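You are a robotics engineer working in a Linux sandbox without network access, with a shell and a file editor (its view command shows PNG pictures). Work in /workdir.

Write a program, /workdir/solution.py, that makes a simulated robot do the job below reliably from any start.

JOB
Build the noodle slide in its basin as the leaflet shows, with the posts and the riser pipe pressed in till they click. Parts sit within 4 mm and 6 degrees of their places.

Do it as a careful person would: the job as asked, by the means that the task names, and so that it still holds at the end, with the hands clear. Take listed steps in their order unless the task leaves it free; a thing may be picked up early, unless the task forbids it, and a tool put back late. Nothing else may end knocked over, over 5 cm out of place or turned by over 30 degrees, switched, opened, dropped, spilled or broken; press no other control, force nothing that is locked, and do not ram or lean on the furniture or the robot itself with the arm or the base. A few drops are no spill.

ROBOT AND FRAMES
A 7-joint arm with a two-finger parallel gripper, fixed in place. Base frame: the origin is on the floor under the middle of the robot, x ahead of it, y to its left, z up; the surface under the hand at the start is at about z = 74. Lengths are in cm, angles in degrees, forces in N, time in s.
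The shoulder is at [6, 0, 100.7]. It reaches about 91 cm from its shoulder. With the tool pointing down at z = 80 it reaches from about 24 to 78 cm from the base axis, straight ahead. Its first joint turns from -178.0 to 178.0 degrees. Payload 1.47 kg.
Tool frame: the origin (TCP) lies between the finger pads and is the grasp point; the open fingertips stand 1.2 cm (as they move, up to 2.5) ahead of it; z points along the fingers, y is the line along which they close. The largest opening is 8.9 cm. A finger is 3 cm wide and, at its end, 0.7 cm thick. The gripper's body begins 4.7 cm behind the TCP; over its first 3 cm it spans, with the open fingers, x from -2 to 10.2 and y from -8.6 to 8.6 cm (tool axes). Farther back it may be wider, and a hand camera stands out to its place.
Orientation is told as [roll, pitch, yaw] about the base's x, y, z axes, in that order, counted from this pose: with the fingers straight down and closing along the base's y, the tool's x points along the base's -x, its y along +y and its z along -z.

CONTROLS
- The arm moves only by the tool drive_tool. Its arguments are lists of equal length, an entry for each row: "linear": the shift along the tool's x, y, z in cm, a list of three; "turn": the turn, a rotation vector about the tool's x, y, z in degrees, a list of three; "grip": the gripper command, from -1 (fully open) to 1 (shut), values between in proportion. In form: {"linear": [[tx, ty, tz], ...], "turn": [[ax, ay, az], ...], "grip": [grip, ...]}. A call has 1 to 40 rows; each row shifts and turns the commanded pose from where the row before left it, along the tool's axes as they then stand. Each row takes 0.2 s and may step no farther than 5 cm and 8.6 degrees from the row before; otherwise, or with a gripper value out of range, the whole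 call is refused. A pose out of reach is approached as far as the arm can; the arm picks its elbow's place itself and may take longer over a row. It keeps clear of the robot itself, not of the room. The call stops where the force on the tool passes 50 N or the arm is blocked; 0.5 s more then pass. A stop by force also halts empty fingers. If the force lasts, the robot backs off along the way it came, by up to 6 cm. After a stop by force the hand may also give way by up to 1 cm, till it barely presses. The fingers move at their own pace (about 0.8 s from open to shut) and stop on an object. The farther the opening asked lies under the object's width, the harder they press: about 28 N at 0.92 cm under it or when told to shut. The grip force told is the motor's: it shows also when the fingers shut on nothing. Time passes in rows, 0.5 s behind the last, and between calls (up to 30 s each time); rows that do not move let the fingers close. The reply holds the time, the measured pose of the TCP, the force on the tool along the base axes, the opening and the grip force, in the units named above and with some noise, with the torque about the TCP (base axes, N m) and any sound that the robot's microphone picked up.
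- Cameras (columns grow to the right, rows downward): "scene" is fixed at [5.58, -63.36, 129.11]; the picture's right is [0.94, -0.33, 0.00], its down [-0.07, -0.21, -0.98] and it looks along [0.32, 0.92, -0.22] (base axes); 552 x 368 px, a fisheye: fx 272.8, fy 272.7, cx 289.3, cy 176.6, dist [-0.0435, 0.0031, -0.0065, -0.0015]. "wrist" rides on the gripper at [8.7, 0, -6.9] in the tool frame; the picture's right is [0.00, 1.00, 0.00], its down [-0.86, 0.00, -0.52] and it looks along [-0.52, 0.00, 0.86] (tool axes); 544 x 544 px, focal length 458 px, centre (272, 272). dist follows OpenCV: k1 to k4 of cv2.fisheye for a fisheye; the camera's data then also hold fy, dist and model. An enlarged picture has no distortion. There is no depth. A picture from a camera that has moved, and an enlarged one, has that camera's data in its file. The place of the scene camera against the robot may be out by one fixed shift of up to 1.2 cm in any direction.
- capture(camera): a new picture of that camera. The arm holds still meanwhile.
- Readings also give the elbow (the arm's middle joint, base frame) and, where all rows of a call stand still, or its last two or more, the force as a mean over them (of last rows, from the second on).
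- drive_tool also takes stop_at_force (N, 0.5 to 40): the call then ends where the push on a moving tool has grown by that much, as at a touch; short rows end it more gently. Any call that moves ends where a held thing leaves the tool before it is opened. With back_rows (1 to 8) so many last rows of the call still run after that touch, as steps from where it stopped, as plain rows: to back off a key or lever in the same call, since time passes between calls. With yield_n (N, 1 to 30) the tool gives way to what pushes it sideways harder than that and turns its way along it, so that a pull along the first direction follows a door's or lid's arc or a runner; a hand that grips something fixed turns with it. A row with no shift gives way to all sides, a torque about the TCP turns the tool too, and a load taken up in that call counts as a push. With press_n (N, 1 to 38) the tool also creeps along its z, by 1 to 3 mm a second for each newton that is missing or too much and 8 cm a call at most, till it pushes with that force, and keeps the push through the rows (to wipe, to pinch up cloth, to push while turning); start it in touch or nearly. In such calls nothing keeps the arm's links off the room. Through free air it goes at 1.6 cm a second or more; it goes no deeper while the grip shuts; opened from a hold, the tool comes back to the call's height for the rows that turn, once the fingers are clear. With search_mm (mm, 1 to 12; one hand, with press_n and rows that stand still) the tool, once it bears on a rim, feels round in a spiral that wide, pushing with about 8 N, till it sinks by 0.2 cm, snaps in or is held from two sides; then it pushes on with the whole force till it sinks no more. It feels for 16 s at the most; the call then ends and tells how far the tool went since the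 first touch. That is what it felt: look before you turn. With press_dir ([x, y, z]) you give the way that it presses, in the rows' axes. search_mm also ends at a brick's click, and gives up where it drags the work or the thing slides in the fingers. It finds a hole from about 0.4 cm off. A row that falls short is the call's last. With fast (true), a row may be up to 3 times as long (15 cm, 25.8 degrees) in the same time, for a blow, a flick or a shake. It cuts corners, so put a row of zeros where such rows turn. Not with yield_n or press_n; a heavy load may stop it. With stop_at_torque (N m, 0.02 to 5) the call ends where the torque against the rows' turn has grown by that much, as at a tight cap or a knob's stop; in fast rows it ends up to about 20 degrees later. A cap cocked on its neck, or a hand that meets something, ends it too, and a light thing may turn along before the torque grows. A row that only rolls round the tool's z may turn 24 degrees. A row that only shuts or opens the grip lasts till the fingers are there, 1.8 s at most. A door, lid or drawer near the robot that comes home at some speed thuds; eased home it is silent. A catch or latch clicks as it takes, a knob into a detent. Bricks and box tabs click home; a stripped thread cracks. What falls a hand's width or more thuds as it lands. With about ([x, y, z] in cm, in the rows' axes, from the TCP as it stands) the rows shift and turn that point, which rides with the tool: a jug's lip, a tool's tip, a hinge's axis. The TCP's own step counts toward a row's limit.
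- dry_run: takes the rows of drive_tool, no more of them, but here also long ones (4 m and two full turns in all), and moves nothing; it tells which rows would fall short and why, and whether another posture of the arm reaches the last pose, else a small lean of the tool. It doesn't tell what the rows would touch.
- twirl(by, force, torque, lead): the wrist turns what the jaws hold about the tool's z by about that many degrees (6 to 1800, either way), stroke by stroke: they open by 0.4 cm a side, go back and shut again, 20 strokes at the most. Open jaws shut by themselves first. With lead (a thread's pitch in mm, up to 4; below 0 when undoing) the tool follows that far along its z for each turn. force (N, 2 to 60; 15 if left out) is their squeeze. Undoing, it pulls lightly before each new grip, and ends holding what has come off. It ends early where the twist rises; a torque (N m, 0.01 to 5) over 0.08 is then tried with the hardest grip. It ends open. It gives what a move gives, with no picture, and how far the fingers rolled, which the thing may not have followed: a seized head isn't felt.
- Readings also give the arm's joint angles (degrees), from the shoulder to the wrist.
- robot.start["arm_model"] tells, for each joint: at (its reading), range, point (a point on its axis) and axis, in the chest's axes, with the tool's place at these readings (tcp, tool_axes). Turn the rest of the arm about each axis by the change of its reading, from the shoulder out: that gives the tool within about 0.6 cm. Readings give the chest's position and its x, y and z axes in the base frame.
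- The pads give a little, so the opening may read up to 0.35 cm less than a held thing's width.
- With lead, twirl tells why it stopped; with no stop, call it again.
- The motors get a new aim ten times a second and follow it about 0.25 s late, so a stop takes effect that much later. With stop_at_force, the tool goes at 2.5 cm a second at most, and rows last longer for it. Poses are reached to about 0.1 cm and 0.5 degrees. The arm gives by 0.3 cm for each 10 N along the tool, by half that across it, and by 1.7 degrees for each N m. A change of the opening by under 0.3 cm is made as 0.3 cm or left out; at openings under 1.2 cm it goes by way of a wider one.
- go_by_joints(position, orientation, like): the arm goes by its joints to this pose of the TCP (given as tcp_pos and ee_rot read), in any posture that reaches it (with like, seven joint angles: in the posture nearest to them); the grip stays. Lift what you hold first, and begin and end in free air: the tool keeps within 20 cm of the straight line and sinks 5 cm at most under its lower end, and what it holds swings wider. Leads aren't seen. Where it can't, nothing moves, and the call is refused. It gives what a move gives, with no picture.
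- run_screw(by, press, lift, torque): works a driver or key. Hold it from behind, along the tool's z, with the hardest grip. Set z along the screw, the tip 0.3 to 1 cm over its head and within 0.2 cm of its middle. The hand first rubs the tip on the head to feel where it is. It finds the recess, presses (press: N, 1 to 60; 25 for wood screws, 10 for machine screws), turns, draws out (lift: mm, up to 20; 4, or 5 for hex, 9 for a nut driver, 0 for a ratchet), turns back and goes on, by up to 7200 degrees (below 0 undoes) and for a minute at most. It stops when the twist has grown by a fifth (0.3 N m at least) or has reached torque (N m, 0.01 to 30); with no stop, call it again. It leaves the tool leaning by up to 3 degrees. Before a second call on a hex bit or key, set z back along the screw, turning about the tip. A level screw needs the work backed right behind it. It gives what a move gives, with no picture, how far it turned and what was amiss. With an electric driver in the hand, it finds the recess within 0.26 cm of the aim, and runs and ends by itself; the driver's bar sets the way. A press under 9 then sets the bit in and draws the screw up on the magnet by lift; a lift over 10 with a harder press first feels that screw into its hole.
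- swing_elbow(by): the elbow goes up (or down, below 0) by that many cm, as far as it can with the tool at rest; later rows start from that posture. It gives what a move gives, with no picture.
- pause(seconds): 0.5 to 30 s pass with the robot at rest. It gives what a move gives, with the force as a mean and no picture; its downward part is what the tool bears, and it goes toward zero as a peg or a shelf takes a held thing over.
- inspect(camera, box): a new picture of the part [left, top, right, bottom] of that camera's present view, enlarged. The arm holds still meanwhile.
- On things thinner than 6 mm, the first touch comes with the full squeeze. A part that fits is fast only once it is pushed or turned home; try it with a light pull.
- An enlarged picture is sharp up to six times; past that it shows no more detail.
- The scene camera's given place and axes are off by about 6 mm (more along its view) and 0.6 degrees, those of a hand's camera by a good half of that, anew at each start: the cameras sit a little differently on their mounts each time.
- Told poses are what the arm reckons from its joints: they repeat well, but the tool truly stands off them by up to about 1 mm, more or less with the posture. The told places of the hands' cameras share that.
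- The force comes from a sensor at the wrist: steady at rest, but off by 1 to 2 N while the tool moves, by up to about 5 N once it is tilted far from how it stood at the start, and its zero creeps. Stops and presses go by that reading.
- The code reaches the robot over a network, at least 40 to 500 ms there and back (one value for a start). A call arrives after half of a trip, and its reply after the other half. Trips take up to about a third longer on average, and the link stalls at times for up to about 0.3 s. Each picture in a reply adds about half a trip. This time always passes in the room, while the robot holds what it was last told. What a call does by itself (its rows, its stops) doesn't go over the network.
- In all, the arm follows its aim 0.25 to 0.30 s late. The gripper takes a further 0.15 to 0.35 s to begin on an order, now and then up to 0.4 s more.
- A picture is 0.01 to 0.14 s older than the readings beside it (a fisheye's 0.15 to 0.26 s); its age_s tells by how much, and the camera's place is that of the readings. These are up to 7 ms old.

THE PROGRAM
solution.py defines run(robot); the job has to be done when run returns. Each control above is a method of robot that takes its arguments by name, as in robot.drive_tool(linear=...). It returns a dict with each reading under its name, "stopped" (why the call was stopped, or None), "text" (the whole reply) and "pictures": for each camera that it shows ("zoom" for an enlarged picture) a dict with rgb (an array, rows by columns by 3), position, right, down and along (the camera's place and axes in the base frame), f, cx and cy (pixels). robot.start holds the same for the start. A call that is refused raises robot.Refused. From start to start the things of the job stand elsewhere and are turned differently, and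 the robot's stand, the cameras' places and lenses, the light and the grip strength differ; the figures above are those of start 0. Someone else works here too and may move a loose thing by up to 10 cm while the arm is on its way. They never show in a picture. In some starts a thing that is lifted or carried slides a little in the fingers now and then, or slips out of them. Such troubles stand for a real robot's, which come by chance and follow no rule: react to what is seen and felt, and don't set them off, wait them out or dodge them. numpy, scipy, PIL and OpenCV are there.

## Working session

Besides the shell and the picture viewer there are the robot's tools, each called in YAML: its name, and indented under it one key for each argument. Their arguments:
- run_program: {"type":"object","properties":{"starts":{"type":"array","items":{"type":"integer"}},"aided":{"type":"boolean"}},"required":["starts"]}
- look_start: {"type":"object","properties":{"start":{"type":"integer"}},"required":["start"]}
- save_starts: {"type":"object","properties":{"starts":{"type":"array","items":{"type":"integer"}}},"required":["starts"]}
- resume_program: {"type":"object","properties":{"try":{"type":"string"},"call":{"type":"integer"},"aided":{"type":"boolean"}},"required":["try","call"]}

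Start 0 reads:
t: 0.0
tcp_pos: [37.02, 10.57, 104.95]
ee_rot: [0.0, 0.0, 0.0]
ft_force: [0.0, 0.0, 0.0]
ft_torque: [0.0, 0.0, 0.0]
gripper_width: 8.88
gripper_force: 0.1
joint angles: [65.5, -37.9, -34.3, 130.0, -20.4, 83.2, -140.3]
elbow: [2.59, -14.51, 126.5]
chest position: [-0.01, -0.0, 100.69]
chest axes: [[1.0, 0.0, 0.0], [0.0, 1.0, 0.0], [0.0, 0.0, 1.0]]
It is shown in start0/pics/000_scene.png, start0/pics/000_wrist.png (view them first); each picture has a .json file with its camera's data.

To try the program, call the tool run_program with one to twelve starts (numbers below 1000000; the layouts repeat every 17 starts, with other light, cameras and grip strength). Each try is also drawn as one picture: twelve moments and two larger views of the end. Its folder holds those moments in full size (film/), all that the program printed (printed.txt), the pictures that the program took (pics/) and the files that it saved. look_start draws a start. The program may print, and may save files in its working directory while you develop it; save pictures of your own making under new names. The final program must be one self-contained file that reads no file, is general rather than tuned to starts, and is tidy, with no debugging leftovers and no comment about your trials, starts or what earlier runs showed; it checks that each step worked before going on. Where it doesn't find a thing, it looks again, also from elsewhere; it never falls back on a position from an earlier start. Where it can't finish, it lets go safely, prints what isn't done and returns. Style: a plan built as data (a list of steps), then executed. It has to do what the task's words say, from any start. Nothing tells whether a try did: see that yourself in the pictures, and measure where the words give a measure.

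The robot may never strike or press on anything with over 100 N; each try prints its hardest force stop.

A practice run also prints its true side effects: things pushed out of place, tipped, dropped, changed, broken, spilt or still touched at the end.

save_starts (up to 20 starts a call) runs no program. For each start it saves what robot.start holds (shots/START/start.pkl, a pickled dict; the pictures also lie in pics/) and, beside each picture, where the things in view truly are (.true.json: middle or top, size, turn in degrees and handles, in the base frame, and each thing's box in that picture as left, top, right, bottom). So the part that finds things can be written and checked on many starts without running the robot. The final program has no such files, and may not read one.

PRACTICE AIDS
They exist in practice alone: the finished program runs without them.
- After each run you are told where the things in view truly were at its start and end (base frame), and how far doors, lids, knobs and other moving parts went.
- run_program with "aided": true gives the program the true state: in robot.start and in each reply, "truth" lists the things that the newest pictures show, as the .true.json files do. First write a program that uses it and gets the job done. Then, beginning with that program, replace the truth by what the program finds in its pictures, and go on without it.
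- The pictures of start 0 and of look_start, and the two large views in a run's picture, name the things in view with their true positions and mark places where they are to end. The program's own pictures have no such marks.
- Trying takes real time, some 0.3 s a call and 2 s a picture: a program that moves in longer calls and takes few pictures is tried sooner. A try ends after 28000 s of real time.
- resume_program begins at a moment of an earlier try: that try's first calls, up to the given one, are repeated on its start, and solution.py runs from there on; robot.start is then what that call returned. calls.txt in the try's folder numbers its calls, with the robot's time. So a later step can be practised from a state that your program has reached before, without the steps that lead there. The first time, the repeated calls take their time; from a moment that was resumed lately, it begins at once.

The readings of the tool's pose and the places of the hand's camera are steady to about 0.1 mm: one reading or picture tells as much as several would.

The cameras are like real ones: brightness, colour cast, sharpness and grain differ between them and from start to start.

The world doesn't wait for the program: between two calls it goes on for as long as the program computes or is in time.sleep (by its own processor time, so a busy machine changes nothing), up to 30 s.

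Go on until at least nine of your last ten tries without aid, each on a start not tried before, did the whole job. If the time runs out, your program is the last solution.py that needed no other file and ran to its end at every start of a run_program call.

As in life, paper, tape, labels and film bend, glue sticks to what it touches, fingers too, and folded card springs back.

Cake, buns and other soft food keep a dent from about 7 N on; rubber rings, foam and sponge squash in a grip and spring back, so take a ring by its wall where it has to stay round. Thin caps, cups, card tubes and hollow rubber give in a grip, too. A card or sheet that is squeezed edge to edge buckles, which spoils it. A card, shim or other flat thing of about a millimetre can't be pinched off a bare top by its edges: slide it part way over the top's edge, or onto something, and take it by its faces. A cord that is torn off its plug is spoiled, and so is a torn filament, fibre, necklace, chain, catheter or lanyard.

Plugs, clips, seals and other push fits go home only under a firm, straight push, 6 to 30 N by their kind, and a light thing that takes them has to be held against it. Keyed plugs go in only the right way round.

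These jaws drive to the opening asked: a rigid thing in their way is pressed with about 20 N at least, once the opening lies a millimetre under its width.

```bash
cd /workdir; ls -laR . | head -50; cat start0/pics/*.json; nproc; free -g; python3 -c "import numpy, scipy, cv2, PIL; print(numpy.__version__, scipy.__version__, cv2.__version__, PIL.__version__)"; python3 --version
```

```text
.:
total 16
drwxr-xr-x  4 agent agent 4096 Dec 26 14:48 .
drwxr-xr-x 22 root  root  4096 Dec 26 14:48 ..
drwxr-xr-x  2 agent agent 4096 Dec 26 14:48 pics
drwxr-xr-x  3 agent agent 4096 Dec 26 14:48 start0

./pics:
total 8
drwxr-xr-x 2 agent agent 4096 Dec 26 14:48 .
drwxr-xr-x 4 agent agent 4096 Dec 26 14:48 ..

./start0:
total 12
drwxr-xr-x 3 agent agent 4096 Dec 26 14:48 .
drwxr-xr-x 4 agent agent 4096 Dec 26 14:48 ..
drwxr-xr-x 2 agent agent 4096 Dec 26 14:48 pics

./start0/pics:
total 724
drwxr-xr-x 2 agent agent   4096 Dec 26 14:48 .
drwxr-xr-x 3 agent agent   4096 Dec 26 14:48 ..
-rw-r--r-- 1 agent agent    272 Jan  1  1970 000_scene.json
-rw-r--r-- 1 agent agent 313953 Jan  1  1970 000_scene.png
-rw-r--r-- 1 agent agent    193 Jan  1  1970 000_wrist.json
-rw-r--r-- 1 agent agent 406375 Jan  1  1970 000_wrist.png
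{"position": [5.58, -63.36, 129.11], "right": [0.9435, -0.3313, 0.0], "down": [-0.073, -0.208, -0.9754], "along": [0.3231, 0.9203, -0.2205], "f": 272.8, "cx": 289.3, "cy": 176.6, "fy": 272.7, "dist": [-0.0435, 0.0031, -0.0065, -0.0015], "model": "fisheye", "age_s": 0.151}{"position": [28.36, 10.57, 111.9], "right": [-0.0015, 1.0, -0.0006], "down": [0.8558, 0.0016, 0.5173], "along": [0.5173, 0.0002, -0.8558], "f": 457.7, "cx": 272.0, "cy": 272.0, "age_s": 0.045}2
               total        used        free      shared  buff/cache   available
Mem:               3           0           3           0           0           3
Swap:              0           0           0
2.3.5 1.16.1 4.12.0 12.3.0
Python 3.13.15
```

View /workdir/start0/pics/000_scene.png

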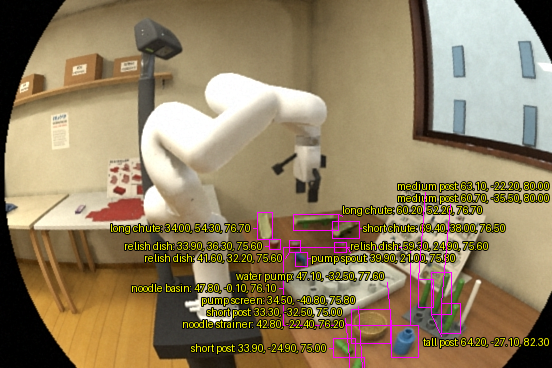

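View /workdir/start0/pics/000_wrist.png

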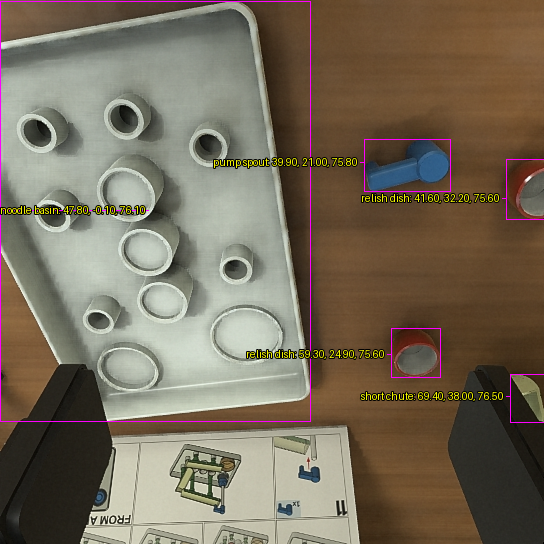

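save_starts:
  starts: [0,1,2,3,4,5,6,7,8,9,10,11,12,13,14,15,16]

```text
shots/0: start.pkl, pics/000_scene.true.json, pics/000_wrist.true.json
shots/1: start.pkl, pics/000_scene.true.json, pics/000_wrist.true.json
shots/2: start.pkl, pics/000_scene.true.json, pics/000_wrist.true.json
shots/3: start.pkl, pics/000_scene.true.json, pics/000_wrist.true.json
shots/4: start.pkl, pics/000_scene.true.json, pics/000_wrist.true.json
shots/5: start.pkl, pics/000_scene.true.json, pics/000_wrist.true.json
shots/6: start.pkl, pics/000_scene.true.json, pics/000_wrist.true.json
shots/7: start.pkl, pics/000_scene.true.json, pics/000_wrist.true.json
shots/8: start.pkl, pics/000_scene.true.json, pics/000_wrist.true.json
shots/9: start.pkl, pics/000_scene.true.json, pics/000_wrist.true.json
shots/10: start.pkl, pics/000_scene.true.json, pics/000_wrist.true.json
shots/11: start.pkl, pics/000_scene.true.json, pics/000_wrist.true.json
shots/12: start.pkl, pics/000_scene.true.json, pics/000_wrist.true.json
shots/13: start.pkl, pics/000_scene.true.json, pics/000_wrist.true.json
shots/14: start.pkl, pics/000_scene.true.json, pics/000_wrist.true.json
shots/15: start.pkl, pics/000_scene.true.json, pics/000_wrist.true.json
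shots/16: start.pkl, pics/000_scene.true.json, pics/000_wrist.true.json
```

look_start:
  start: 1

```text
t: 0.0
tcp_pos: [39.01, 3.24, 108.04]
ee_rot: [0.0, -0.1, 0.0]
ft_force: [0.0, 0.0, 0.0]
ft_torque: [0.0, 0.0, 0.0]
gripper_width: 8.89
gripper_force: 0.0
joint angles: [74.8, -48.0, -43.9, 122.8, -31.2, 94.9, -141.0]
elbow: [4.5, -19.48, 123.1]
chest position: [-0.01, 0.0, 100.71]
chest axes: [[1.0, 0.0, 0.0], [0.0, 1.0, 0.0], [0.0, 0.0, 1.0]]
pictures: runs/002_start1/pics/000_scene.png, runs/002_start1/pics/000_wrist.png
```

```bash
cd /workdir; ls -R shots/0 runs; cat shots/0/pics/000_scene.true.json; echo; cat shots/0/pics/000_wrist.true.json; python3 -c "
import pickle
s=pickle.load(open('shots/0/start.pkl','rb'))
for k,v in s.items():
    if k=='pictures':
        for c,p in v.items(): print(c,{a:(b if a!='rgb' else b.shape) for a,b in p.items()})
    else: print(k,v)
"
```

```text
runs:
002_start1

runs/002_start1:
pics

runs/002_start1/pics:
000_scene.json
000_scene.png
000_wrist.json
000_wrist.png

shots/0:
pics
start.pkl

shots/0/pics:
000_scene.json
000_scene.png
000_scene.true.json
000_wrist.json
000_wrist.png
000_wrist.true.json
{"time_s": 0.0, "things": [{"name": "noodle basin", "centre": [47.8, -0.1, 76.1], "size": [36.0, 24.0, 4.3], "yaw": -171.0, "tilt": 0, "foot_top_z": [74.0, 78.3], "box": [283, 247, 410, 325]}, {"name": "long chute", "centre": [34.0, 54.3, 76.7], "size": [22.5, 4.8, 5.5], "yaw": -98.0, "tilt": 0, "foot_top_z": [74.0, 79.5], "box": [257, 212, 272, 239]}, {"name": "short chute", "centre": [69.4, 38.0, 76.5], "size": [16.0, 4.8, 5.1], "yaw": 26.0, "tilt": 0, "foot_top_z": [74.0, 79.1], "box": [332, 221, 359, 238]}, {"name": "long chute", "centre": [60.2, 52.2, 76.7], "size": [22.5, 4.8, 5.5], "yaw": 1.0, "tilt": 0, "foot_top_z":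 [74.0, 79.5], "box": [293, 214, 338, 230]}, {"name": "relish dish", "centre": [33.9, 36.3, 75.6], "size": [4.5, 4.5, 3.2], "yaw": 174.0, "tilt": 0, "foot_top_z": [74.0, 77.2], "box": [269, 239, 280, 249]}, {"name": "relish dish", "centre": [59.3, 24.9, 75.6], "size": [4.5, 4.5, 3.2], "yaw": 68.0, "tilt": 0, "foot_top_z": [74.0, 77.2], "box": [334, 242, 346, 252]}, {"name": "relish dish", "centre": [41.6, 32.2, 75.6], "size": [4.5, 4.5, 3.2], "yaw": 61.0, "tilt": 0, "foot_top_z": [74.0, 77.2], "box": [289, 240, 300, 252]}, {"name": "pump screen", "centre": [34.5, -40.8, 75.8], "size": [5.5, 5.5, 3.6], "yaw": 75.0, "tilt": 0, "foot_top_z": [74.0, 77.6], "box": [362, 370, 398, 402]}, {"name": "water pump", "centre": [47.1, -32.5, 77.6], "size": [4.7, 4.7, 7.3], "yaw": 145.0, "tilt": 0, "foot_top_z": [74.0, 81.3], "box": [391, 325, 418, 357]}, {"name": "pump spout", "centre": [39.9, 21.0, 75.8], "size": [6.3, 2.6, 3.6], "yaw": -73.0, "tilt": 0, "foot_top_z": [74.0, 77.6], "box": [295, 252, 307, 266]}, {"name": "noodle strainer", "centre": [42.8, -22.4, 76.2], "size": [9.0, 9.0, 4.4], "yaw": -85.0, "tilt": 0, "foot_top_z": [74.0, 78.4], "box": [351, 309, 390, 343]}, {"name": "short post", "centre": [33.9, -24.9, 75.0], "size": [2.0, 2.0, 5.5], "yaw": -165.0, "tilt": 90, "foot_top_z": [74.0, 76.0], "box": [333, 338, 355, 357]}, {"name": "short post", "centre": [33.3, -32.5, 75.0], "size": [2.0, 2.0, 5.5], "yaw": -41.0, "tilt": 90, "foot_top_z": [74.0, 76.0], "box": [349, 357, 364, 378]}, {"name": "medium post", "centre": [60.7, -35.5, 80.0], "size": [2.0, 2.0, 10.5], "yaw": -77.0, "tilt": 0, "foot_top_z": [74.8, 85.3], "box": [441, 303, 460, 333]}, {"name": "medium post", "centre": [63.1, -22.2, 80.0], "size": [2.0, 2.0, 10.5], "yaw": -77.0, "tilt": 0, "foot_top_z": [74.8, 85.3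], "box": [418, 279, 433, 307]}, {"name": "tall post", "centre": [64.2, -27.1, 82.3], "size": [2.0, 2.0, 15.0], "yaw": -77.0, "tilt": 0, "foot_top_z": [74.8, 89.8], "box": [431, 272, 451, 314]}]}
{"time_s": 0.0, "things": [{"name": "noodle basin", "centre": [47.8, -0.1, 76.1], "size": [36.0, 24.0, 4.3], "yaw": -171.0, "tilt": 0, "foot_top_z": [74.0, 78.3], "box": [0, 1, 310, 421]}, {"name": "long chute", "centre": [34.0, 54.3, 76.7], "size": [22.5, 4.8, 5.5], "yaw": -98.0, "tilt": 0, "foot_top_z": [74.0, 79.5]}, {"name": "short chute", "centre": [69.4, 38.0, 76.5], "size": [16.0, 4.8, 5.1], "yaw": 26.0, "tilt": 0, "foot_top_z": [74.0, 79.1], "box": [510, 374, 544, 422]}, {"name": "long chute", "centre": [60.2, 52.2, 76.7], "size": [22.5, 4.8, 5.5], "yaw": 1.0, "tilt": 0, "foot_top_z": [74.0, 79.5]}, {"name": "relish dish", "centre": [33.9, 36.3, 75.6], "size": [4.5, 4.5, 3.2], "yaw": 174.0, "tilt": 0, "foot_top_z": [74.0, 77.2]}, {"name": "relish dish", "centre": [59.3, 24.9, 75.6], "size": [4.5, 4.5, 3.2], "yaw": 68.0, "tilt": 0, "foot_top_z": [74.0, 77.2], "box": [391, 328, 440, 377]}, {"name": "relish dish", "centre": [41.6, 32.2, 75.6], "size": [4.5, 4.5, 3.2], "yaw": 61.0, "tilt": 0, "foot_top_z": [74.0, 77.2], "box": [506, 159, 544, 219]}, {"name": "pump screen", "centre": [34.5, -40.8, 75.8], "size": [5.5, 5.5, 3.6], "yaw": 75.0, "tilt": 0, "foot_top_z": [74.0, 77.6]}, {"name": "water pump", "centre": [47.1, -32.5, 77.6], "size": [4.7, 4.7, 7.3], "yaw": 145.0, "tilt": 0, "foot_top_z": [74.0, 81.3]}, {"name": "pump spout", "centre": [39.9, 21.0, 75.8], "size": [6.3, 2.6, 3.6], "yaw": -73.0, "tilt": 0, "foot_top_z": [74.0, 77.6], "box": [364, 139, 450, 191]}, {"name": "noodle strainer", "centre": [42.8, -22.4, 76.2], "size": [9.0, 9.0, 4.4], "yaw": -85.0, "tilt": 0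, "foot_top_z": [74.0, 78.4]}, {"name": "short post", "centre": [33.9, -24.9, 75.0], "size": [2.0, 2.0, 5.5], "yaw": -165.0, "tilt": 90, "foot_top_z": [74.0, 76.0]}, {"name": "short post", "centre": [33.3, -32.5, 75.0], "size": [2.0, 2.0, 5.5], "yaw": -41.0, "tilt": 90, "foot_top_z": [74.0, 76.0]}, {"name": "medium post", "centre": [60.7, -35.5, 80.0], "size": [2.0, 2.0, 10.5], "yaw": -77.0, "tilt": 0, "foot_top_z": [74.8, 85.3]}, {"name": "medium post", "centre": [63.1, -22.2, 80.0], "size": [2.0, 2.0, 10.5], "yaw": -77.0, "tilt": 0, "foot_top_z": [74.8, 85.3]}, {"name": "tall post", "centre": [64.2, -27.1, 82.3], "size": [2.0, 2.0, 15.0], "yaw": -77.0, "tilt": 0, "foot_top_z": [74.8, 89.8]}]}stopped None
text t: 0.0
tcp_pos: [37.02, 10.57, 104.95]
ee_rot: [0.0, 0.0, 0.0]
ft_force: [0.0, 0.0, 0.0]
ft_torque: [0.0, 0.0, 0.0]
gripper_width: 8.88
gripper_force: 0.1
joint angles: [65.5, -37.9, -34.3, 130.0, -20.4, 83.2, -140.3]
elbow: [2.59, -14.51, 126.5]
chest position: [-0.01, -0.0, 100.69]
chest axes: [[1.0, 0.0, 0.0], [0.0, 1.0, 0.0], [0.0, 0.0, 1.0]]
t 0.0
tcp_pos [37.02, 10.57, 104.95]
ee_rot [0.0, 0.0, 0.0]
ft_force [0.0, 0.0, 0.0]
ft_torque [0.0, 0.0, 0.0]
gripper_width 8.88
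gripper_force 0.1
joint angles [65.5, -37.9, -34.3, 130.0, -20.4, 83.2, -140.3]
elbow [2.59, -14.51, 126.5]
chest position [-0.01, -0.0, 100.69]
chest axes [[1.0, 0.0, 0.0], [0.0, 1.0, 0.0], [0.0, 0.0, 1.0]]
scene {'position': array([  5.58, -63.36, 129.11]), 'right': array([ 0.9435, -0.3313,  0.    ]), 'down': array([-0.073 , -0.208 , -0.9754]), 'along': array([ 0.3231,  0.9203, -0.2205]), 'f': 272.8, 'cx': 289.3, 'cy': 176.6, 'fy': 272.7, 'dist': array([-0.0435,  0.0031, -0.0065, -0.0015]), 'model': 'fisheye', 'age_s': 0.151, 'rgb': (368, 552, 3)}
wrist {'position': array([ 28.36,  10.57, 111.9 ]), 'right': array([-1.5e-03,  1.0e+00, -6.0e-04]), 'down': array([0.8558, 0.0016, 0.5173]), 'along': array([ 5.173e-01,  2.000e-04, -8.558e-01]), 'f': 457.7, 'cx': 272.0, 'cy': 272.0, 'age_s': 0.045, 'rgb': (544, 544, 3)}
arm_model {'at': [65.46, -37.92, -34.27, 130.04, -20.37, 83.17, -140.32], 'range': [[-175.0, 175.0], [-116.0, 118.0], [-175.0, 175.0], [-3.0, 181.0], [-175.0, 175.0], [-95.0, 178.0], [-175.0, 175.0]], 'point': [[6.0, 0.0, 0.0], [6.0, 0.0, 0.0], [-1.48, -16.38, 23.12], [2.63, -14.49, 25.78], [31.18, 5.72, 28.93], [31.18, 5.72, 28.93], [37.02, 10.58, 19.23]], 'axis': [[0.0, 0.0, 1.0], [-0.9097, 0.4154, 0.0], [-0.2552, -0.559, 0.7889], [-0.5672, 0.7473, 0.346], [0.7637, 0.6346, -0.1187], [-0.6391, 0.7692, 0.0004], [-0.0001, 0.0005, -1.0]], 'slides': [False, False, False, False, False, False, False], 'tcp': [37.02, 10.59, 4.25], 'tool_axes': [[-1.0, -0.0008, 0.0001], [-0.0008, 1.0, 0.0005], [-0.0001, 0.0005, -1.0]]}
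```

View /workdir/runs/002_start1/pics/000_scene.png

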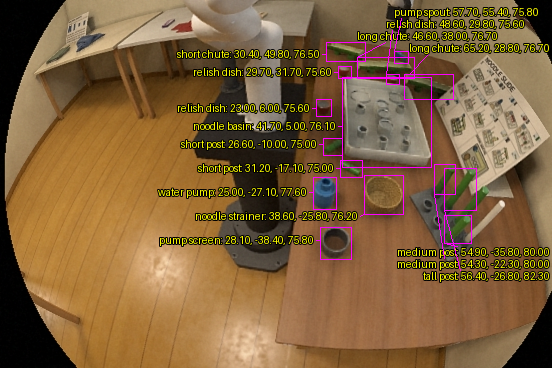

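View /workdir/runs/002_start1/pics/000_wrist.png

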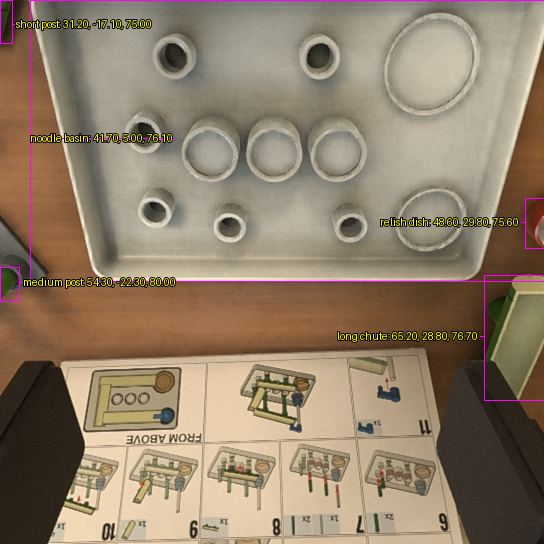

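```bash
cd /workdir; python3 - <<'E'
import json,pickle
for s in range(17):
    t=json.load(open(f'shots/{s}/pics/000_scene.true.json'))['things']
    t2=json.load(open(f'shots/{s}/pics/000_wrist.true.json'))['things']
    st=pickle.load(open(f'shots/{s}/start.pkl','rb'))
    print('==',s,st['tcp_pos'],st['ee_rot'],st['chest position'],st['pictures']['scene']['position'],st['pictures']['scene']['rgb'].shape,st['pictures']['wrist']['f'],st['pictures']['wrist']['rgb'].shape, st['pictures']['wrist']['position']-st['tcp_pos'])
    for o in t: print('   ',o['name'],o['centre'],o['size'],o['yaw'],o['tilt'], {k:v for k,v in o.items() if k not in('name','centre','size','yaw','tilt','foot_top_z','box')} or '')
    if s==3: break
E
python3 - <<'E'
from PIL import Image
import pickle
W=Image.new('RGB',(552*3,368*3))
for i in range(9):
    st=pickle.load(open(f'/workdir/shots/{i}/start.pkl','rb'))
    W.paste(Image.fromarray(st['pictures']['scene']['rgb']),((i%3)*552,(i//3)*368))
W.save('/workdir/pics/m1.png')
E
```

```text
== 0 [37.02, 10.57, 104.95] [0.0, 0.0, 0.0] [-0.01, -0.0, 100.69] [  5.58 -63.36 129.11] (368, 552, 3) 457.7 (544, 544, 3) [-8.66  0.    6.95]
    noodle basin [47.8, -0.1, 76.1] [36.0, 24.0, 4.3] -171.0 0 
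    long chute [34.0, 54.3, 76.7] [22.5, 4.8, 5.5] -98.0 0 
    short chute [69.4, 38.0, 76.5] [16.0, 4.8, 5.1] 26.0 0 
    long chute [60.2, 52.2, 76.7] [22.5, 4.8, 5.5] 1.0 0 
    relish dish [33.9, 36.3, 75.6] [4.5, 4.5, 3.2] 174.0 0 
    relish dish [59.3, 24.9, 75.6] [4.5, 4.5, 3.2] 68.0 0 
    relish dish [41.6, 32.2, 75.6] [4.5, 4.5, 3.2] 61.0 0 
    pump screen [34.5, -40.8, 75.8] [5.5, 5.5, 3.6] 75.0 0 
    water pump [47.1, -32.5, 77.6] [4.7, 4.7, 7.3] 145.0 0 
    pump spout [39.9, 21.0, 75.8] [6.3, 2.6, 3.6] -73.0 0 
    noodle strainer [42.8, -22.4, 76.2] [9.0, 9.0, 4.4] -85.0 0 
    short post [33.9, -24.9, 75.0] [2.0, 2.0, 5.5] -165.0 90 
    short post [33.3, -32.5, 75.0] [2.0, 2.0, 5.5] -41.0 90 
    medium post [60.7, -35.5, 80.0] [2.0, 2.0, 10.5] -77.0 0 
    medium post [63.1, -22.2, 80.0] [2.0, 2.0, 10.5] -77.0 0 
    tall post [64.2, -27.1, 82.3] [2.0, 2.0, 15.0] -77.0 0 
== 1 [39.01, 3.24, 108.04] [0.0, -0.1, 0.0] [-0.01, 0.0, 100.71] [ 21.83 -63.91 128.09] (368, 552, 3) 457.7 (544, 544, 3) [-8.68  0.01  6.93]
    noodle basin [41.7, 5.0, 76.1] [36.0, 24.0, 4.3] -90.0 0 
    long chute [65.2, 28.8, 76.7] [22.5, 4.8, 5.5] 1.0 0 
    short chute [30.4, 49.8, 76.5] [16.0, 4.8, 5.1] 150.0 0 
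    long chute [46.6, 38.0, 76.7] [22.5, 4.8, 5.5] -172.0 0 
    relish dish [29.7, 31.7, 75.6] [4.5, 4.5, 3.2] 68.0 0 
    relish dish [48.6, 29.8, 75.6] [4.5, 4.5, 3.2] 166.0 0 
    relish dish [23.0, 6.0, 75.6] [4.5, 4.5, 3.2] -141.0 0 
    pump screen [28.1, -38.4, 75.8] [5.5, 5.5, 3.6] -121.0 0 
    water pump [25.0, -27.1, 77.6] [4.7, 4.7, 7.3] -9.0 0 
    pump spout [57.7, 55.4, 75.8] [6.3, 2.6, 3.6] -51.0 0 
    noodle strainer [38.6, -25.8, 76.2] [9.0, 9.0, 4.4] -90.0 0 
    short post [31.2, -17.1, 75.0] [2.0, 2.0, 5.5] 54.0 90 
    short post [26.6, -10.0, 75.0] [2.0, 2.0, 5.5] -38.0 90 
    medium post [54.9, -35.8, 80.0] [2.0, 2.0, 10.5] -65.0 0 
    medium post [54.3, -22.3, 80.0] [2.0, 2.0, 10.5] -65.0 0 
    tall post [56.4, -26.8, 82.3] [2.0, 2.0, 15.0] -65.0 0 
== 2 [47.63, 24.1, 101.43] [0.0, 0.0, 0.0] [0.0, 0.0, 100.71] [  6.02  50.21 144.05] (368, 552, 3) 457.7 (544, 544, 3) [-8.67  0.05  6.97]
    noodle basin [47.1, 16.8, 76.1] [36.0, 24.0, 4.3] -88.0 0 
    long chute [44.2, 39.1, 76.7] [22.5, 4.8, 5.5] -180.0 0 
    short chute [67.9, 55.4, 76.5] [16.0, 4.8, 5.1] -178.0 0 
    long chute [53.6, 47.0, 76.7] [22.5, 4.8, 5.5] -178.0 0 
    relish dish [45.9, 54.5, 75.6] [4.5, 4.5, 3.2] -57.0 0 
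    relish dish [56.2, 65.5, 75.6] [4.5, 4.5, 3.2] -2.0 0 
    relish dish [29.5, 30.0, 75.6] [4.5, 4.5, 3.2] -98.0 0 
    pump screen [32.0, -13.7, 75.8] [5.5, 5.5, 3.6] 32.0 0 
    water pump [36.9, -35.3, 77.6] [4.7, 4.7, 7.3] -66.0 0 
    pump spout [38.3, 68.5, 75.8] [6.3, 2.6, 3.6] -39.0 0 
    noodle strainer [43.9, -9.5, 76.2] [9.0, 9.0, 4.4] -80.0 0 
    short post [43.4, -18.7, 75.0] [2.0, 2.0, 5.5] 82.0 90 
    short post [70.9, -9.7, 75.0] [2.0, 2.0, 5.5] 165.0 90 
    medium post [53.6, -18.2, 80.0] [2.0, 2.0, 10.5] -90.0 0 
    medium post [58.8, -5.7, 80.0] [2.0, 2.0, 10.5] -90.0 0 
    tall post [58.8, -10.7, 82.3] [2.0, 2.0, 15.0] -90.0 0 
== 3 [46.97, -25.52, 99.08] [-0.1, -0.2, 0.0] [-0.02, -0.0, 100.69] [  6.26  64.85 144.24] (368, 552, 3) 457.7 (544, 544, 3) [-8.68  0.03  6.92]
    noodle basin [47.7, 11.6, 76.1] [36.0, 24.0, 4.3] -91.0 0 
    long chute [50.2, 35.7, 76.7] [22.5, 4.8, 5.5] -180.0 0 
    short chute [50.0, 50.6, 76.5] [16.0, 4.8, 5.1] 178.0 0 
    long chute [49.8, 43.8, 76.7] [22.5, 4.8, 5.5] 179.0 0 
    relish dish [35.5, 62.0, 75.6] [4.5, 4.5, 3.2] 72.0 0 
    relish dish [30.0, 54.8, 75.6] [4.5, 4.5, 3.2] 99.0 0 
    relish dish [27.2, 45.3, 75.6] [4.5, 4.5, 3.2] 42.0 0 
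    pump screen [41.0, -26.7, 75.8] [5.5, 5.5, 3.6] -165.0 0 
    water pump [31.3, -12.4, 77.6] [4.7, 4.7, 7.3] 163.0 0 
    pump spout [56.9, 60.0, 75.8] [6.3, 2.6, 3.6] -129.0 0 
    noodle strainer [41.8, -17.2, 76.2] [9.0, 9.0, 4.4] -91.0 0 
    short post [64.4, -37.2, 75.0] [2.0, 2.0, 5.5] -157.0 90 
    short post [78.4, -11.0, 75.0] [2.0, 2.0, 5.5] -141.0 90 
    medium post [52.9, -24.4, 80.0] [2.0, 2.0, 10.5] -85.0 0 
    medium post [57.0, -11.5, 80.0] [2.0, 2.0, 10.5] -85.0 0 
    tall post [57.4, -16.5, 82.3] [2.0, 2.0, 15.0] -85.0 0 
```

View /workdir/pics/m1.png

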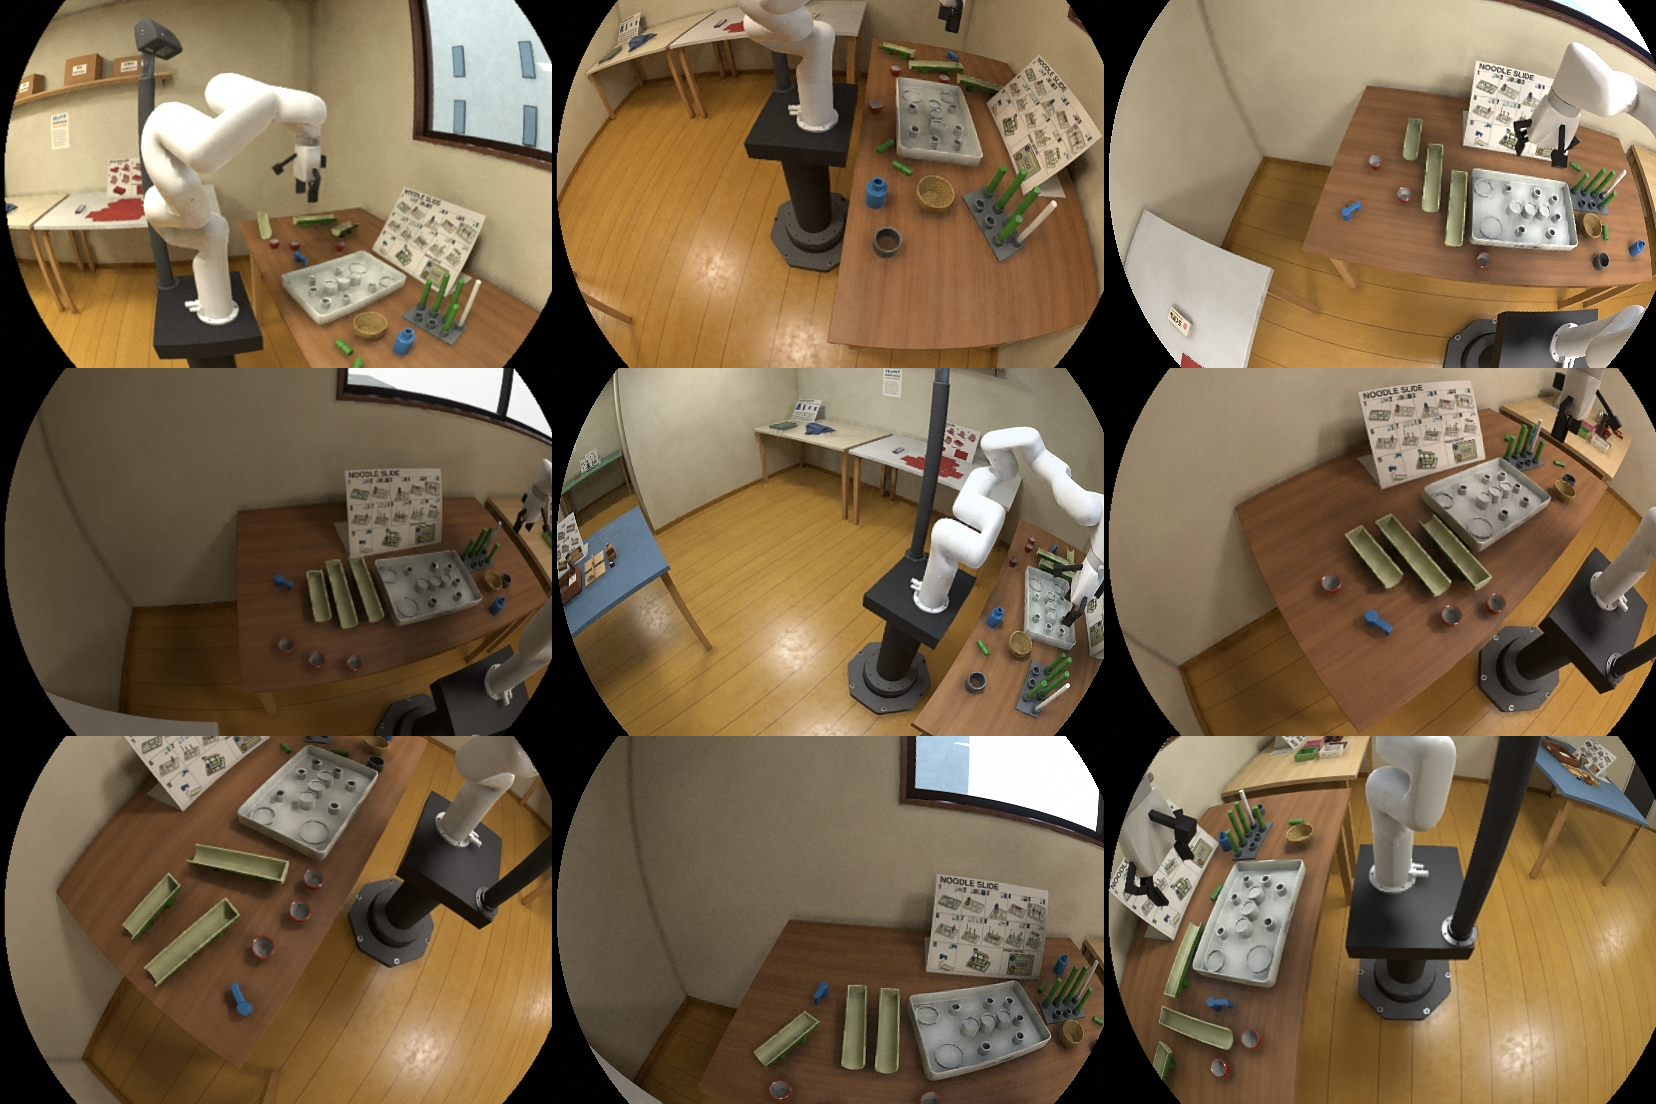

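```bash
cd /workdir; python3 - <<'E'
import json,pickle,collections
import numpy as np
D=collections.defaultdict(list)
for s in range(17):
    t=json.load(open(f'shots/{s}/pics/000_scene.true.json'))['things']
    t2=json.load(open(f'shots/{s}/pics/000_wrist.true.json'))['things']
    st=pickle.load(open(f'shots/{s}/start.pkl','rb'))
    print(s,st['tcp_pos'],st['chest position'],len(t),len(t2),t[0]['name'],t[0]['centre'],t[0]['yaw'],t[0]['size'],t[0]['foot_top_z'])
    for o in t: D[o['name']].append(o['centre']+[o['yaw'],o['tilt'],np.hypot(*o['centre'][:2])]+o['size'])
np.set_printoptions(suppress=True,precision=1,linewidth=150)
for k,v in D.items():
    v=np.array(v); print(k,len(v),'\n  ',v.min(0),'\n  ',v.max(0))
E
cat > solution.py <<'E'
import numpy as np
from scipy.spatial.transform import Rotation as Ro
R0=np.diag([-1.,1,-1])
def Rof(e): return Ro.from_euler('xyz',e,degrees=True).as_matrix()@R0
def run(robot):
    last=[robot.start]
    def go(p,e,g=-1):
        r=last[0]; P=np.array(r['tcp_pos']); R=Rof(r['ee_rot']); R1=Rof(e); p=np.array(p,float)
        rv=Ro.from_matrix(R.T@R1).as_rotvec(degrees=True)
        n=int(max(np.linalg.norm(p-P)/4.5,np.linalg.norm(rv)/8,1))+1
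        L=[];T=[]
        for i in range(n):
            L.append((R.T@(p-P)/n).tolist());T.append((rv/n).tolist()); R=R@Ro.from_rotvec(rv/n,degrees=True).as_matrix()
        last[0]=robot.drive_tool(linear=L,turn=T,grip=[g]*n); print(last[0]['text'], list(last[0]['pictures']))
    go([50,12,112],[0,0,0])
    go([58,12,108],[0,-25,0])
    r=robot.capture(camera='wrist')
    for l in (60,200,340):
        for t in (130,270,400):
            robot.inspect(camera='wrist',box=[l,t,l+144,t+144])
E
```

```text
0 [37.02, 10.57, 104.95] [-0.01, -0.0, 100.69] 16 16 noodle basin [47.8, -0.1, 76.1] -171.0 [36.0, 24.0, 4.3] [74.0, 78.3]
1 [39.01, 3.24, 108.04] [-0.01, 0.0, 100.71] 16 16 noodle basin [41.7, 5.0, 76.1] -90.0 [36.0, 24.0, 4.3] [74.0, 78.3]
2 [47.63, 24.1, 101.43] [0.0, 0.0, 100.71] 16 16 noodle basin [47.1, 16.8, 76.1] -88.0 [36.0, 24.0, 4.3] [74.0, 78.3]
3 [46.97, -25.52, 99.08] [-0.02, -0.0, 100.69] 16 16 noodle basin [47.7, 11.6, 76.1] -91.0 [36.0, 24.0, 4.3] [74.0, 78.3]
4 [46.02, -5.04, 101.49] [-0.03, 0.01, 100.69] 16 16 noodle basin [50.3, 25.2, 76.1] -78.0 [36.0, 24.0, 4.3] [74.0, 78.3]
5 [37.4, 7.19, 107.83] [-0.01, 0.01, 100.7] 16 16 noodle basin [51.0, 4.8, 76.1] -94.0 [36.0, 24.0, 4.3] [74.0, 78.3]
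6 [27.82, -24.84, 108.4] [-0.01, 0.03, 100.71] 16 16 noodle basin [44.9, 15.7, 76.1] -90.0 [36.0, 24.0, 4.3] [74.0, 78.3]
7 [40.35, -21.08, 109.23] [0.0, -0.01, 100.7] 16 16 noodle basin [46.5, 20.5, 76.1] -79.0 [36.0, 24.0, 4.3] [74.0, 78.3]
8 [40.65, 27.74, 105.83] [0.02, -0.01, 100.71] 16 16 noodle basin [42.9, 15.3, 76.1] -91.0 [36.0, 24.0, 4.3] [74.0, 78.3]
9 [48.86, -21.49, 98.98] [0.01, 0.01, 100.7] 16 16 noodle basin [48.5, 15.5, 76.1] -88.0 [36.0, 24.0, 4.3] [74.0, 78.3]
10 [44.96, 11.05, 98.97] [-0.01, -0.01, 100.7] 16 16 noodle basin [47.2, 12.4, 76.1] 20.0 [36.0, 24.0, 4.3] [74.0, 78.3]
11 [45.38, 9.28, 100.91] [-0.01, 0.01, 100.7] 16 16 noodle basin [49.6, 21.7, 76.1] -91.0 [36.0, 24.0, 4.3] [74.0, 78.3]
12 [47.44, -20.75, 109.3] [-0.02, -0.0, 100.71] 16 16 noodle basin [51.6, 20.5, 76.1] -94.0 [36.0, 24.0, 4.3] [74.0, 78.3]
13 [34.06, 32.72, 100.44] [-0.01, 0.01, 100.71] 16 16 noodle basin [44.4, 15.9, 76.1] -91.0 [36.0, 24.0, 4.3] [74.0, 78.3]
14 [39.3, -36.19, 104.65] [0.0, 0.01, 100.7] 16 16 noodle basin [40.1, 4.1, 76.1] 87.0 [36.0, 24.0, 4.3] [74.0, 78.3]
15 [45.38, 9.17, 102.98] [-0.01, 0.01, 100.69] 16 16 noodle basin [51.1, 20.3, 76.1] -94.0 [36.0, 24.0, 4.3] [74.0, 78.3]
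16 [45.88, -6.23, 103.12] [0.0, -0.0, 100.7] 16 16 noodle basin [50.2, 4.9, 76.1] -90.0 [36.0, 24.0, 4.3] [74.0, 78.3]
noodle basin 17 
   [  40.1   -0.1   76.1 -171.     0.    40.3   36.    24.     4.3] 
   [51.6 25.2 76.1 87.   0.  56.3 36.  24.   4.3]
long chute 34 
   [  34.    28.8   76.7 -180.     0.    53.1   22.5    4.8    5.5] 
   [ 65.2  64.6  76.7 180.    0.   79.7  22.5   4.8   5.5]
short chute 17 
   [  30.4   38.    76.5 -178.     0.    58.3   16.     4.8    5.1] 
   [ 70.3  72.3  76.5 180.    0.   91.7  16.    4.8   5.1]
relish dish 51 
   [  21.5    6.    75.6 -155.     0.    23.8    4.5    4.5    3.2] 
   [ 59.3  69.6  75.6 180.    0.   86.3   4.5   4.5   3.2]
pump screen 17 
   [  28.1  -46.1   75.8 -171.     0.    34.8    5.5    5.5    3.6] 
   [ 60.3  -8.9  75.8 158.    0.   69.4   5.5   5.5   3.6]
water pump 17 
   [  25.   -46.8   77.6 -152.     0.    29.7    4.7    4.7    7.3] 
   [ 70.1   4.1  77.6 163.    0.   79.9   4.7   4.7   7.3]
pump spout 17 
   [  28.7   21.    75.8 -169.     0.    45.1    6.3    2.6    3.6] 
   [ 57.7  72.1  75.8 168.    0.   86.2   6.3   2.6   3.6]
noodle strainer 17 
   [  31.   -30.7   76.2 -120.     0.    34.7    9.     9.     4.4] 
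   [ 44.6  -1.3  76.2 149.    0.   54.1   9.    9.    4.4]
short post 34 
   [  26.6  -43.3   75.  -165.    80.    28.3    2.     2.     5.5] 
   [ 78.4  21.3  75.8 165.  101.   80.9   2.    2.    5.5]
medium post 33 
   [  46.5  -35.8   80.  -108.     0.    51.2    2.     2.    10.5] 
   [ 63.1  -4.   80.  -65.    0.   70.3   2.    2.   10.5]
tall post 18 
   [  52.7  -27.6   82.3 -108.     0.    53.4    2.     2.    15. ] 
   [ 64.2  -8.9  82.3 -65.    0.   69.7   2.    2.   15. ]
```

run_program:
  starts: [3]

```text
start 3: the program ran to its end; ended at 6 s after 12 calls; force stops 0; side effects: none; picture: runs/003_start3/film.png
truly, at the start (base frame, cm): noodle basin middle [47.7, 11.6, 76.1], turned -91.0 degrees; long chute middle [50.2, 35.7, 76.7], turned -180.0 degrees; short chute middle [50.0, 50.6, 76.5], turned 178.0 degrees; long chute middle [49.8, 43.8, 76.7], turned 179.0 degrees; relish dish middle [35.5, 62.0, 75.6], turned 72.0 degrees; relish dish middle [30.0, 54.8, 75.6], turned 99.0 degrees; relish dish middle [27.2, 45.3, 75.6], turned 42.0 degrees; pump screen middle [41.0, -26.7, 75.8], turned -165.0 degrees; water pump middle [31.3, -12.4, 77.6], turned 163.0 degrees; pump spout middle [56.9, 60.0, 75.8], turned -129.0 degrees; noodle strainer middle [41.8, -17.2, 76.2], turned -91.0 degrees; short post middle [64.4, -37.2, 75.0], turned -157.0 degrees; short post middle [78.4, -11.0, 75.0], turned -141.0 degrees; medium post middle [52.9, -24.4, 80.0], turned -85.0 degrees; medium post middle [57.0, -11.5, 80.0], turned -85.0 degrees; tall post middle [57.4, -16.5, 82.3], turned -85.0 degrees
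truly, at the end (base frame, cm): noodle basin middle [47.7, 11.6, 76.1], turned -91.0 degrees; long chute middle [50.2, 35.7, 76.7], turned -180.0 degrees; short chute middle [50.0, 50.6, 76.5], turned 178.0 degrees; long chute middle [49.8, 43.8, 76.7], turned 179.0 degrees; relish dish middle [35.5, 62.0, 75.6], turned 72.0 degrees; relish dish middle [30.0, 54.8, 75.6], turned 99.0 degrees; relish dish middle [27.2, 45.3, 75.6], turned 42.0 degrees; pump screen middle [41.0, -26.7, 75.8], turned -165.0 degrees; water pump middle [31.3, -12.4, 77.6], turned 163.0 degrees; pump spout middle [56.9, 60.0, 75.8], turned -129.0 degrees; noodle strainer middle [41.8, -17.2, 76.2], turned -91.0 degrees; short post middle [78.4, -11.0, 75.0], turned -141.0 degrees; medium post middle [52.9, -24.4, 80.0], turned -85.0 degrees; medium post middle [57.0, -11.5, 80.0], turned -85.0 degrees; tall post middle [57.4, -16.5, 82.3], turned -85.0 degrees; tall post middle [57.8, -21.5, 82.3], turned -85.0 degrees
t: 2.5
tcp_pos: [50.1, 12.01, 111.97]
ee_rot: [-0.2, -0.1, -0.1]
ft_force: [-0.4, -0.4, 0.4]
ft_torque: [0.05, -0.08, 0.0]
gripper_width: 8.88
gripper_force: 0.1
joint angles: [-77.9, -25.9, 73.5, 94.3, 24.6, 93.1, 175.4]
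elbow: [8.51, 12.31, 127.7]
joints allow a turn about the tool's z of: [30.0, -360.0]
chest position: [-0.02, -0.01, 100.69]
chest axes: [[1.0, 0.0, 0.0], [0.0, 1.0, 0.0001], [0.0, -0.0001, 1.0]] []
t: 4.1
tcp_pos: [57.92, 12.03, 108.0]
ee_rot: [0.1, -24.7, 0.2]
ft_force: [0.3, -0.7, -0.4]
ft_torque: [0.09, 0.02, 0.06]
gripper_width: 8.88
gripper_force: 0.1
joint angles: [-75.0, -40.1, 69.9, 112.5, 44.4, 61.1, 163.3]
elbow: [6.19, 18.22, 124.3]
joints allow a turn about the tool's z of: [20.0, -360.0]
chest position: [-0.02, -0.0, 100.69]
chest axes: [[1.0, 0.0, 0.0], [0.0, 1.0, 0.0], [0.0, 0.0, 1.0]] []
```

```bash
cd /workdir; ls runs/003_start3 runs/003_start3/*/; cat runs/003_start3/calls.txt | head -20; cat runs/003_start3/pics/004*.json
```

```text
runs/003_start3:
calls.txt
film
film.png
pics
printed.txt
solution.py

runs/003_start3/film/:
00_0s.png
01_0s.png
02_0s.png
03_5s.png
04_5s.png
05_5s.png
06_5s.png
07_5s.png
08_5s.png
09_6s.png
10_6s.png
11_6s.png

runs/003_start3/pics/:
000_scene.json
000_scene.png
000_wrist.json
000_wrist.png
003_wrist.json
003_wrist.png
004_zoom.json
004_zoom.png
005_zoom.json
005_zoom.png
006_zoom.json
006_zoom.png
007_zoom.json
007_zoom.png
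008_zoom.json
008_zoom.png
010_zoom.json
010_zoom.png
011_zoom.json
011_zoom.png
012_zoom.json
012_zoom.png
013_zoom.json
013_zoom.png
1 2.5 s drive_tool
2 4.1 s drive_tool
3 4.2 s capture
4 4.4 s inspect
5 4.5 s inspect
6 4.7 s inspect
7 4.9 s inspect
8 5.0 s inspect
9 5.2 s inspect
10 5.3 s inspect
11 5.5 s inspect
12 5.6 s inspect
{"position": [47.17, 12.03, 110.68], "right": [-0.0028, 1.0, 0.002], "down": [0.5603, -0.0, 0.8282], "along": [0.8282, 0.0035, -0.5603], "f": 1729.2, "cx": 800.9, "cy": 536.4, "age_s": 0.108}
```

View /workdir/runs/003_start3/film.png

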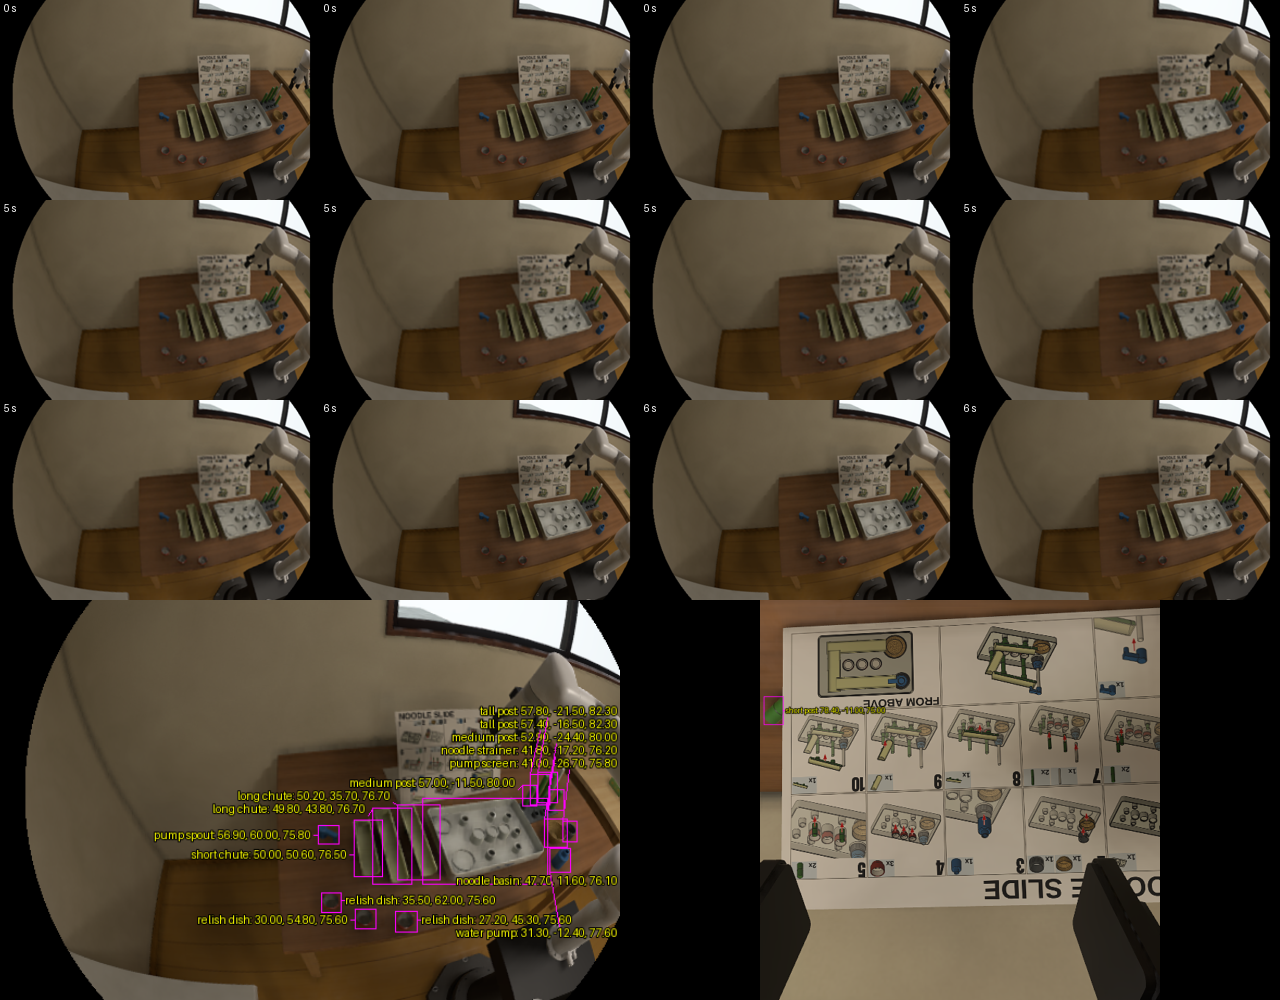

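```bash
cd /workdir; cat > solution.py <<'E'
import numpy as np
from scipy.spatial.transform import Rotation as Ro
from PIL import Image
R0=np.diag([-1.,1,-1])
def Rof(e): return Ro.from_euler('xyz',e,degrees=True).as_matrix()@R0
def run(robot):
    last=[robot.start]
    def go(p,e,g=-1):
        r=last[0]; P=np.array(r['tcp_pos']); R=Rof(r['ee_rot']); R1=Rof(e); p=np.array(p,float)
        rv=Ro.from_matrix(R.T@R1).as_rotvec(degrees=True)
        n=int(max(np.linalg.norm(p-P)/4.5,np.linalg.norm(rv)/8,1))+1
        L=[];T=[]
        for i in range(n):
            L.append((R.T@(p-P)/n).tolist());T.append((rv/n).tolist()); R=R@Ro.from_rotvec(rv/n,degrees=True).as_matrix()
        last[0]=robot.drive_tool(linear=L,turn=T,grip=[g]*n); print(last[0]['text'], list(last[0]['pictures']))
    go([50,18,112],[0,0,0])
    go([56,18,110],[0,-25,0])
    r=robot.capture(camera='wrist')
    W=Image.new('RGB',(544*5,544*4))
    for i in range(5):
        for j in range(4):
            r=robot.inspect(camera='wrist',box=[20+i*100,20+j*100,120+i*100,120+j*100])
            W.paste(Image.fromarray(r['pictures']['zoom']['rgb']),(i*544,j*544))
    W.rotate(180).save('leaflet.png')
E
```

```text
(no output)
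```

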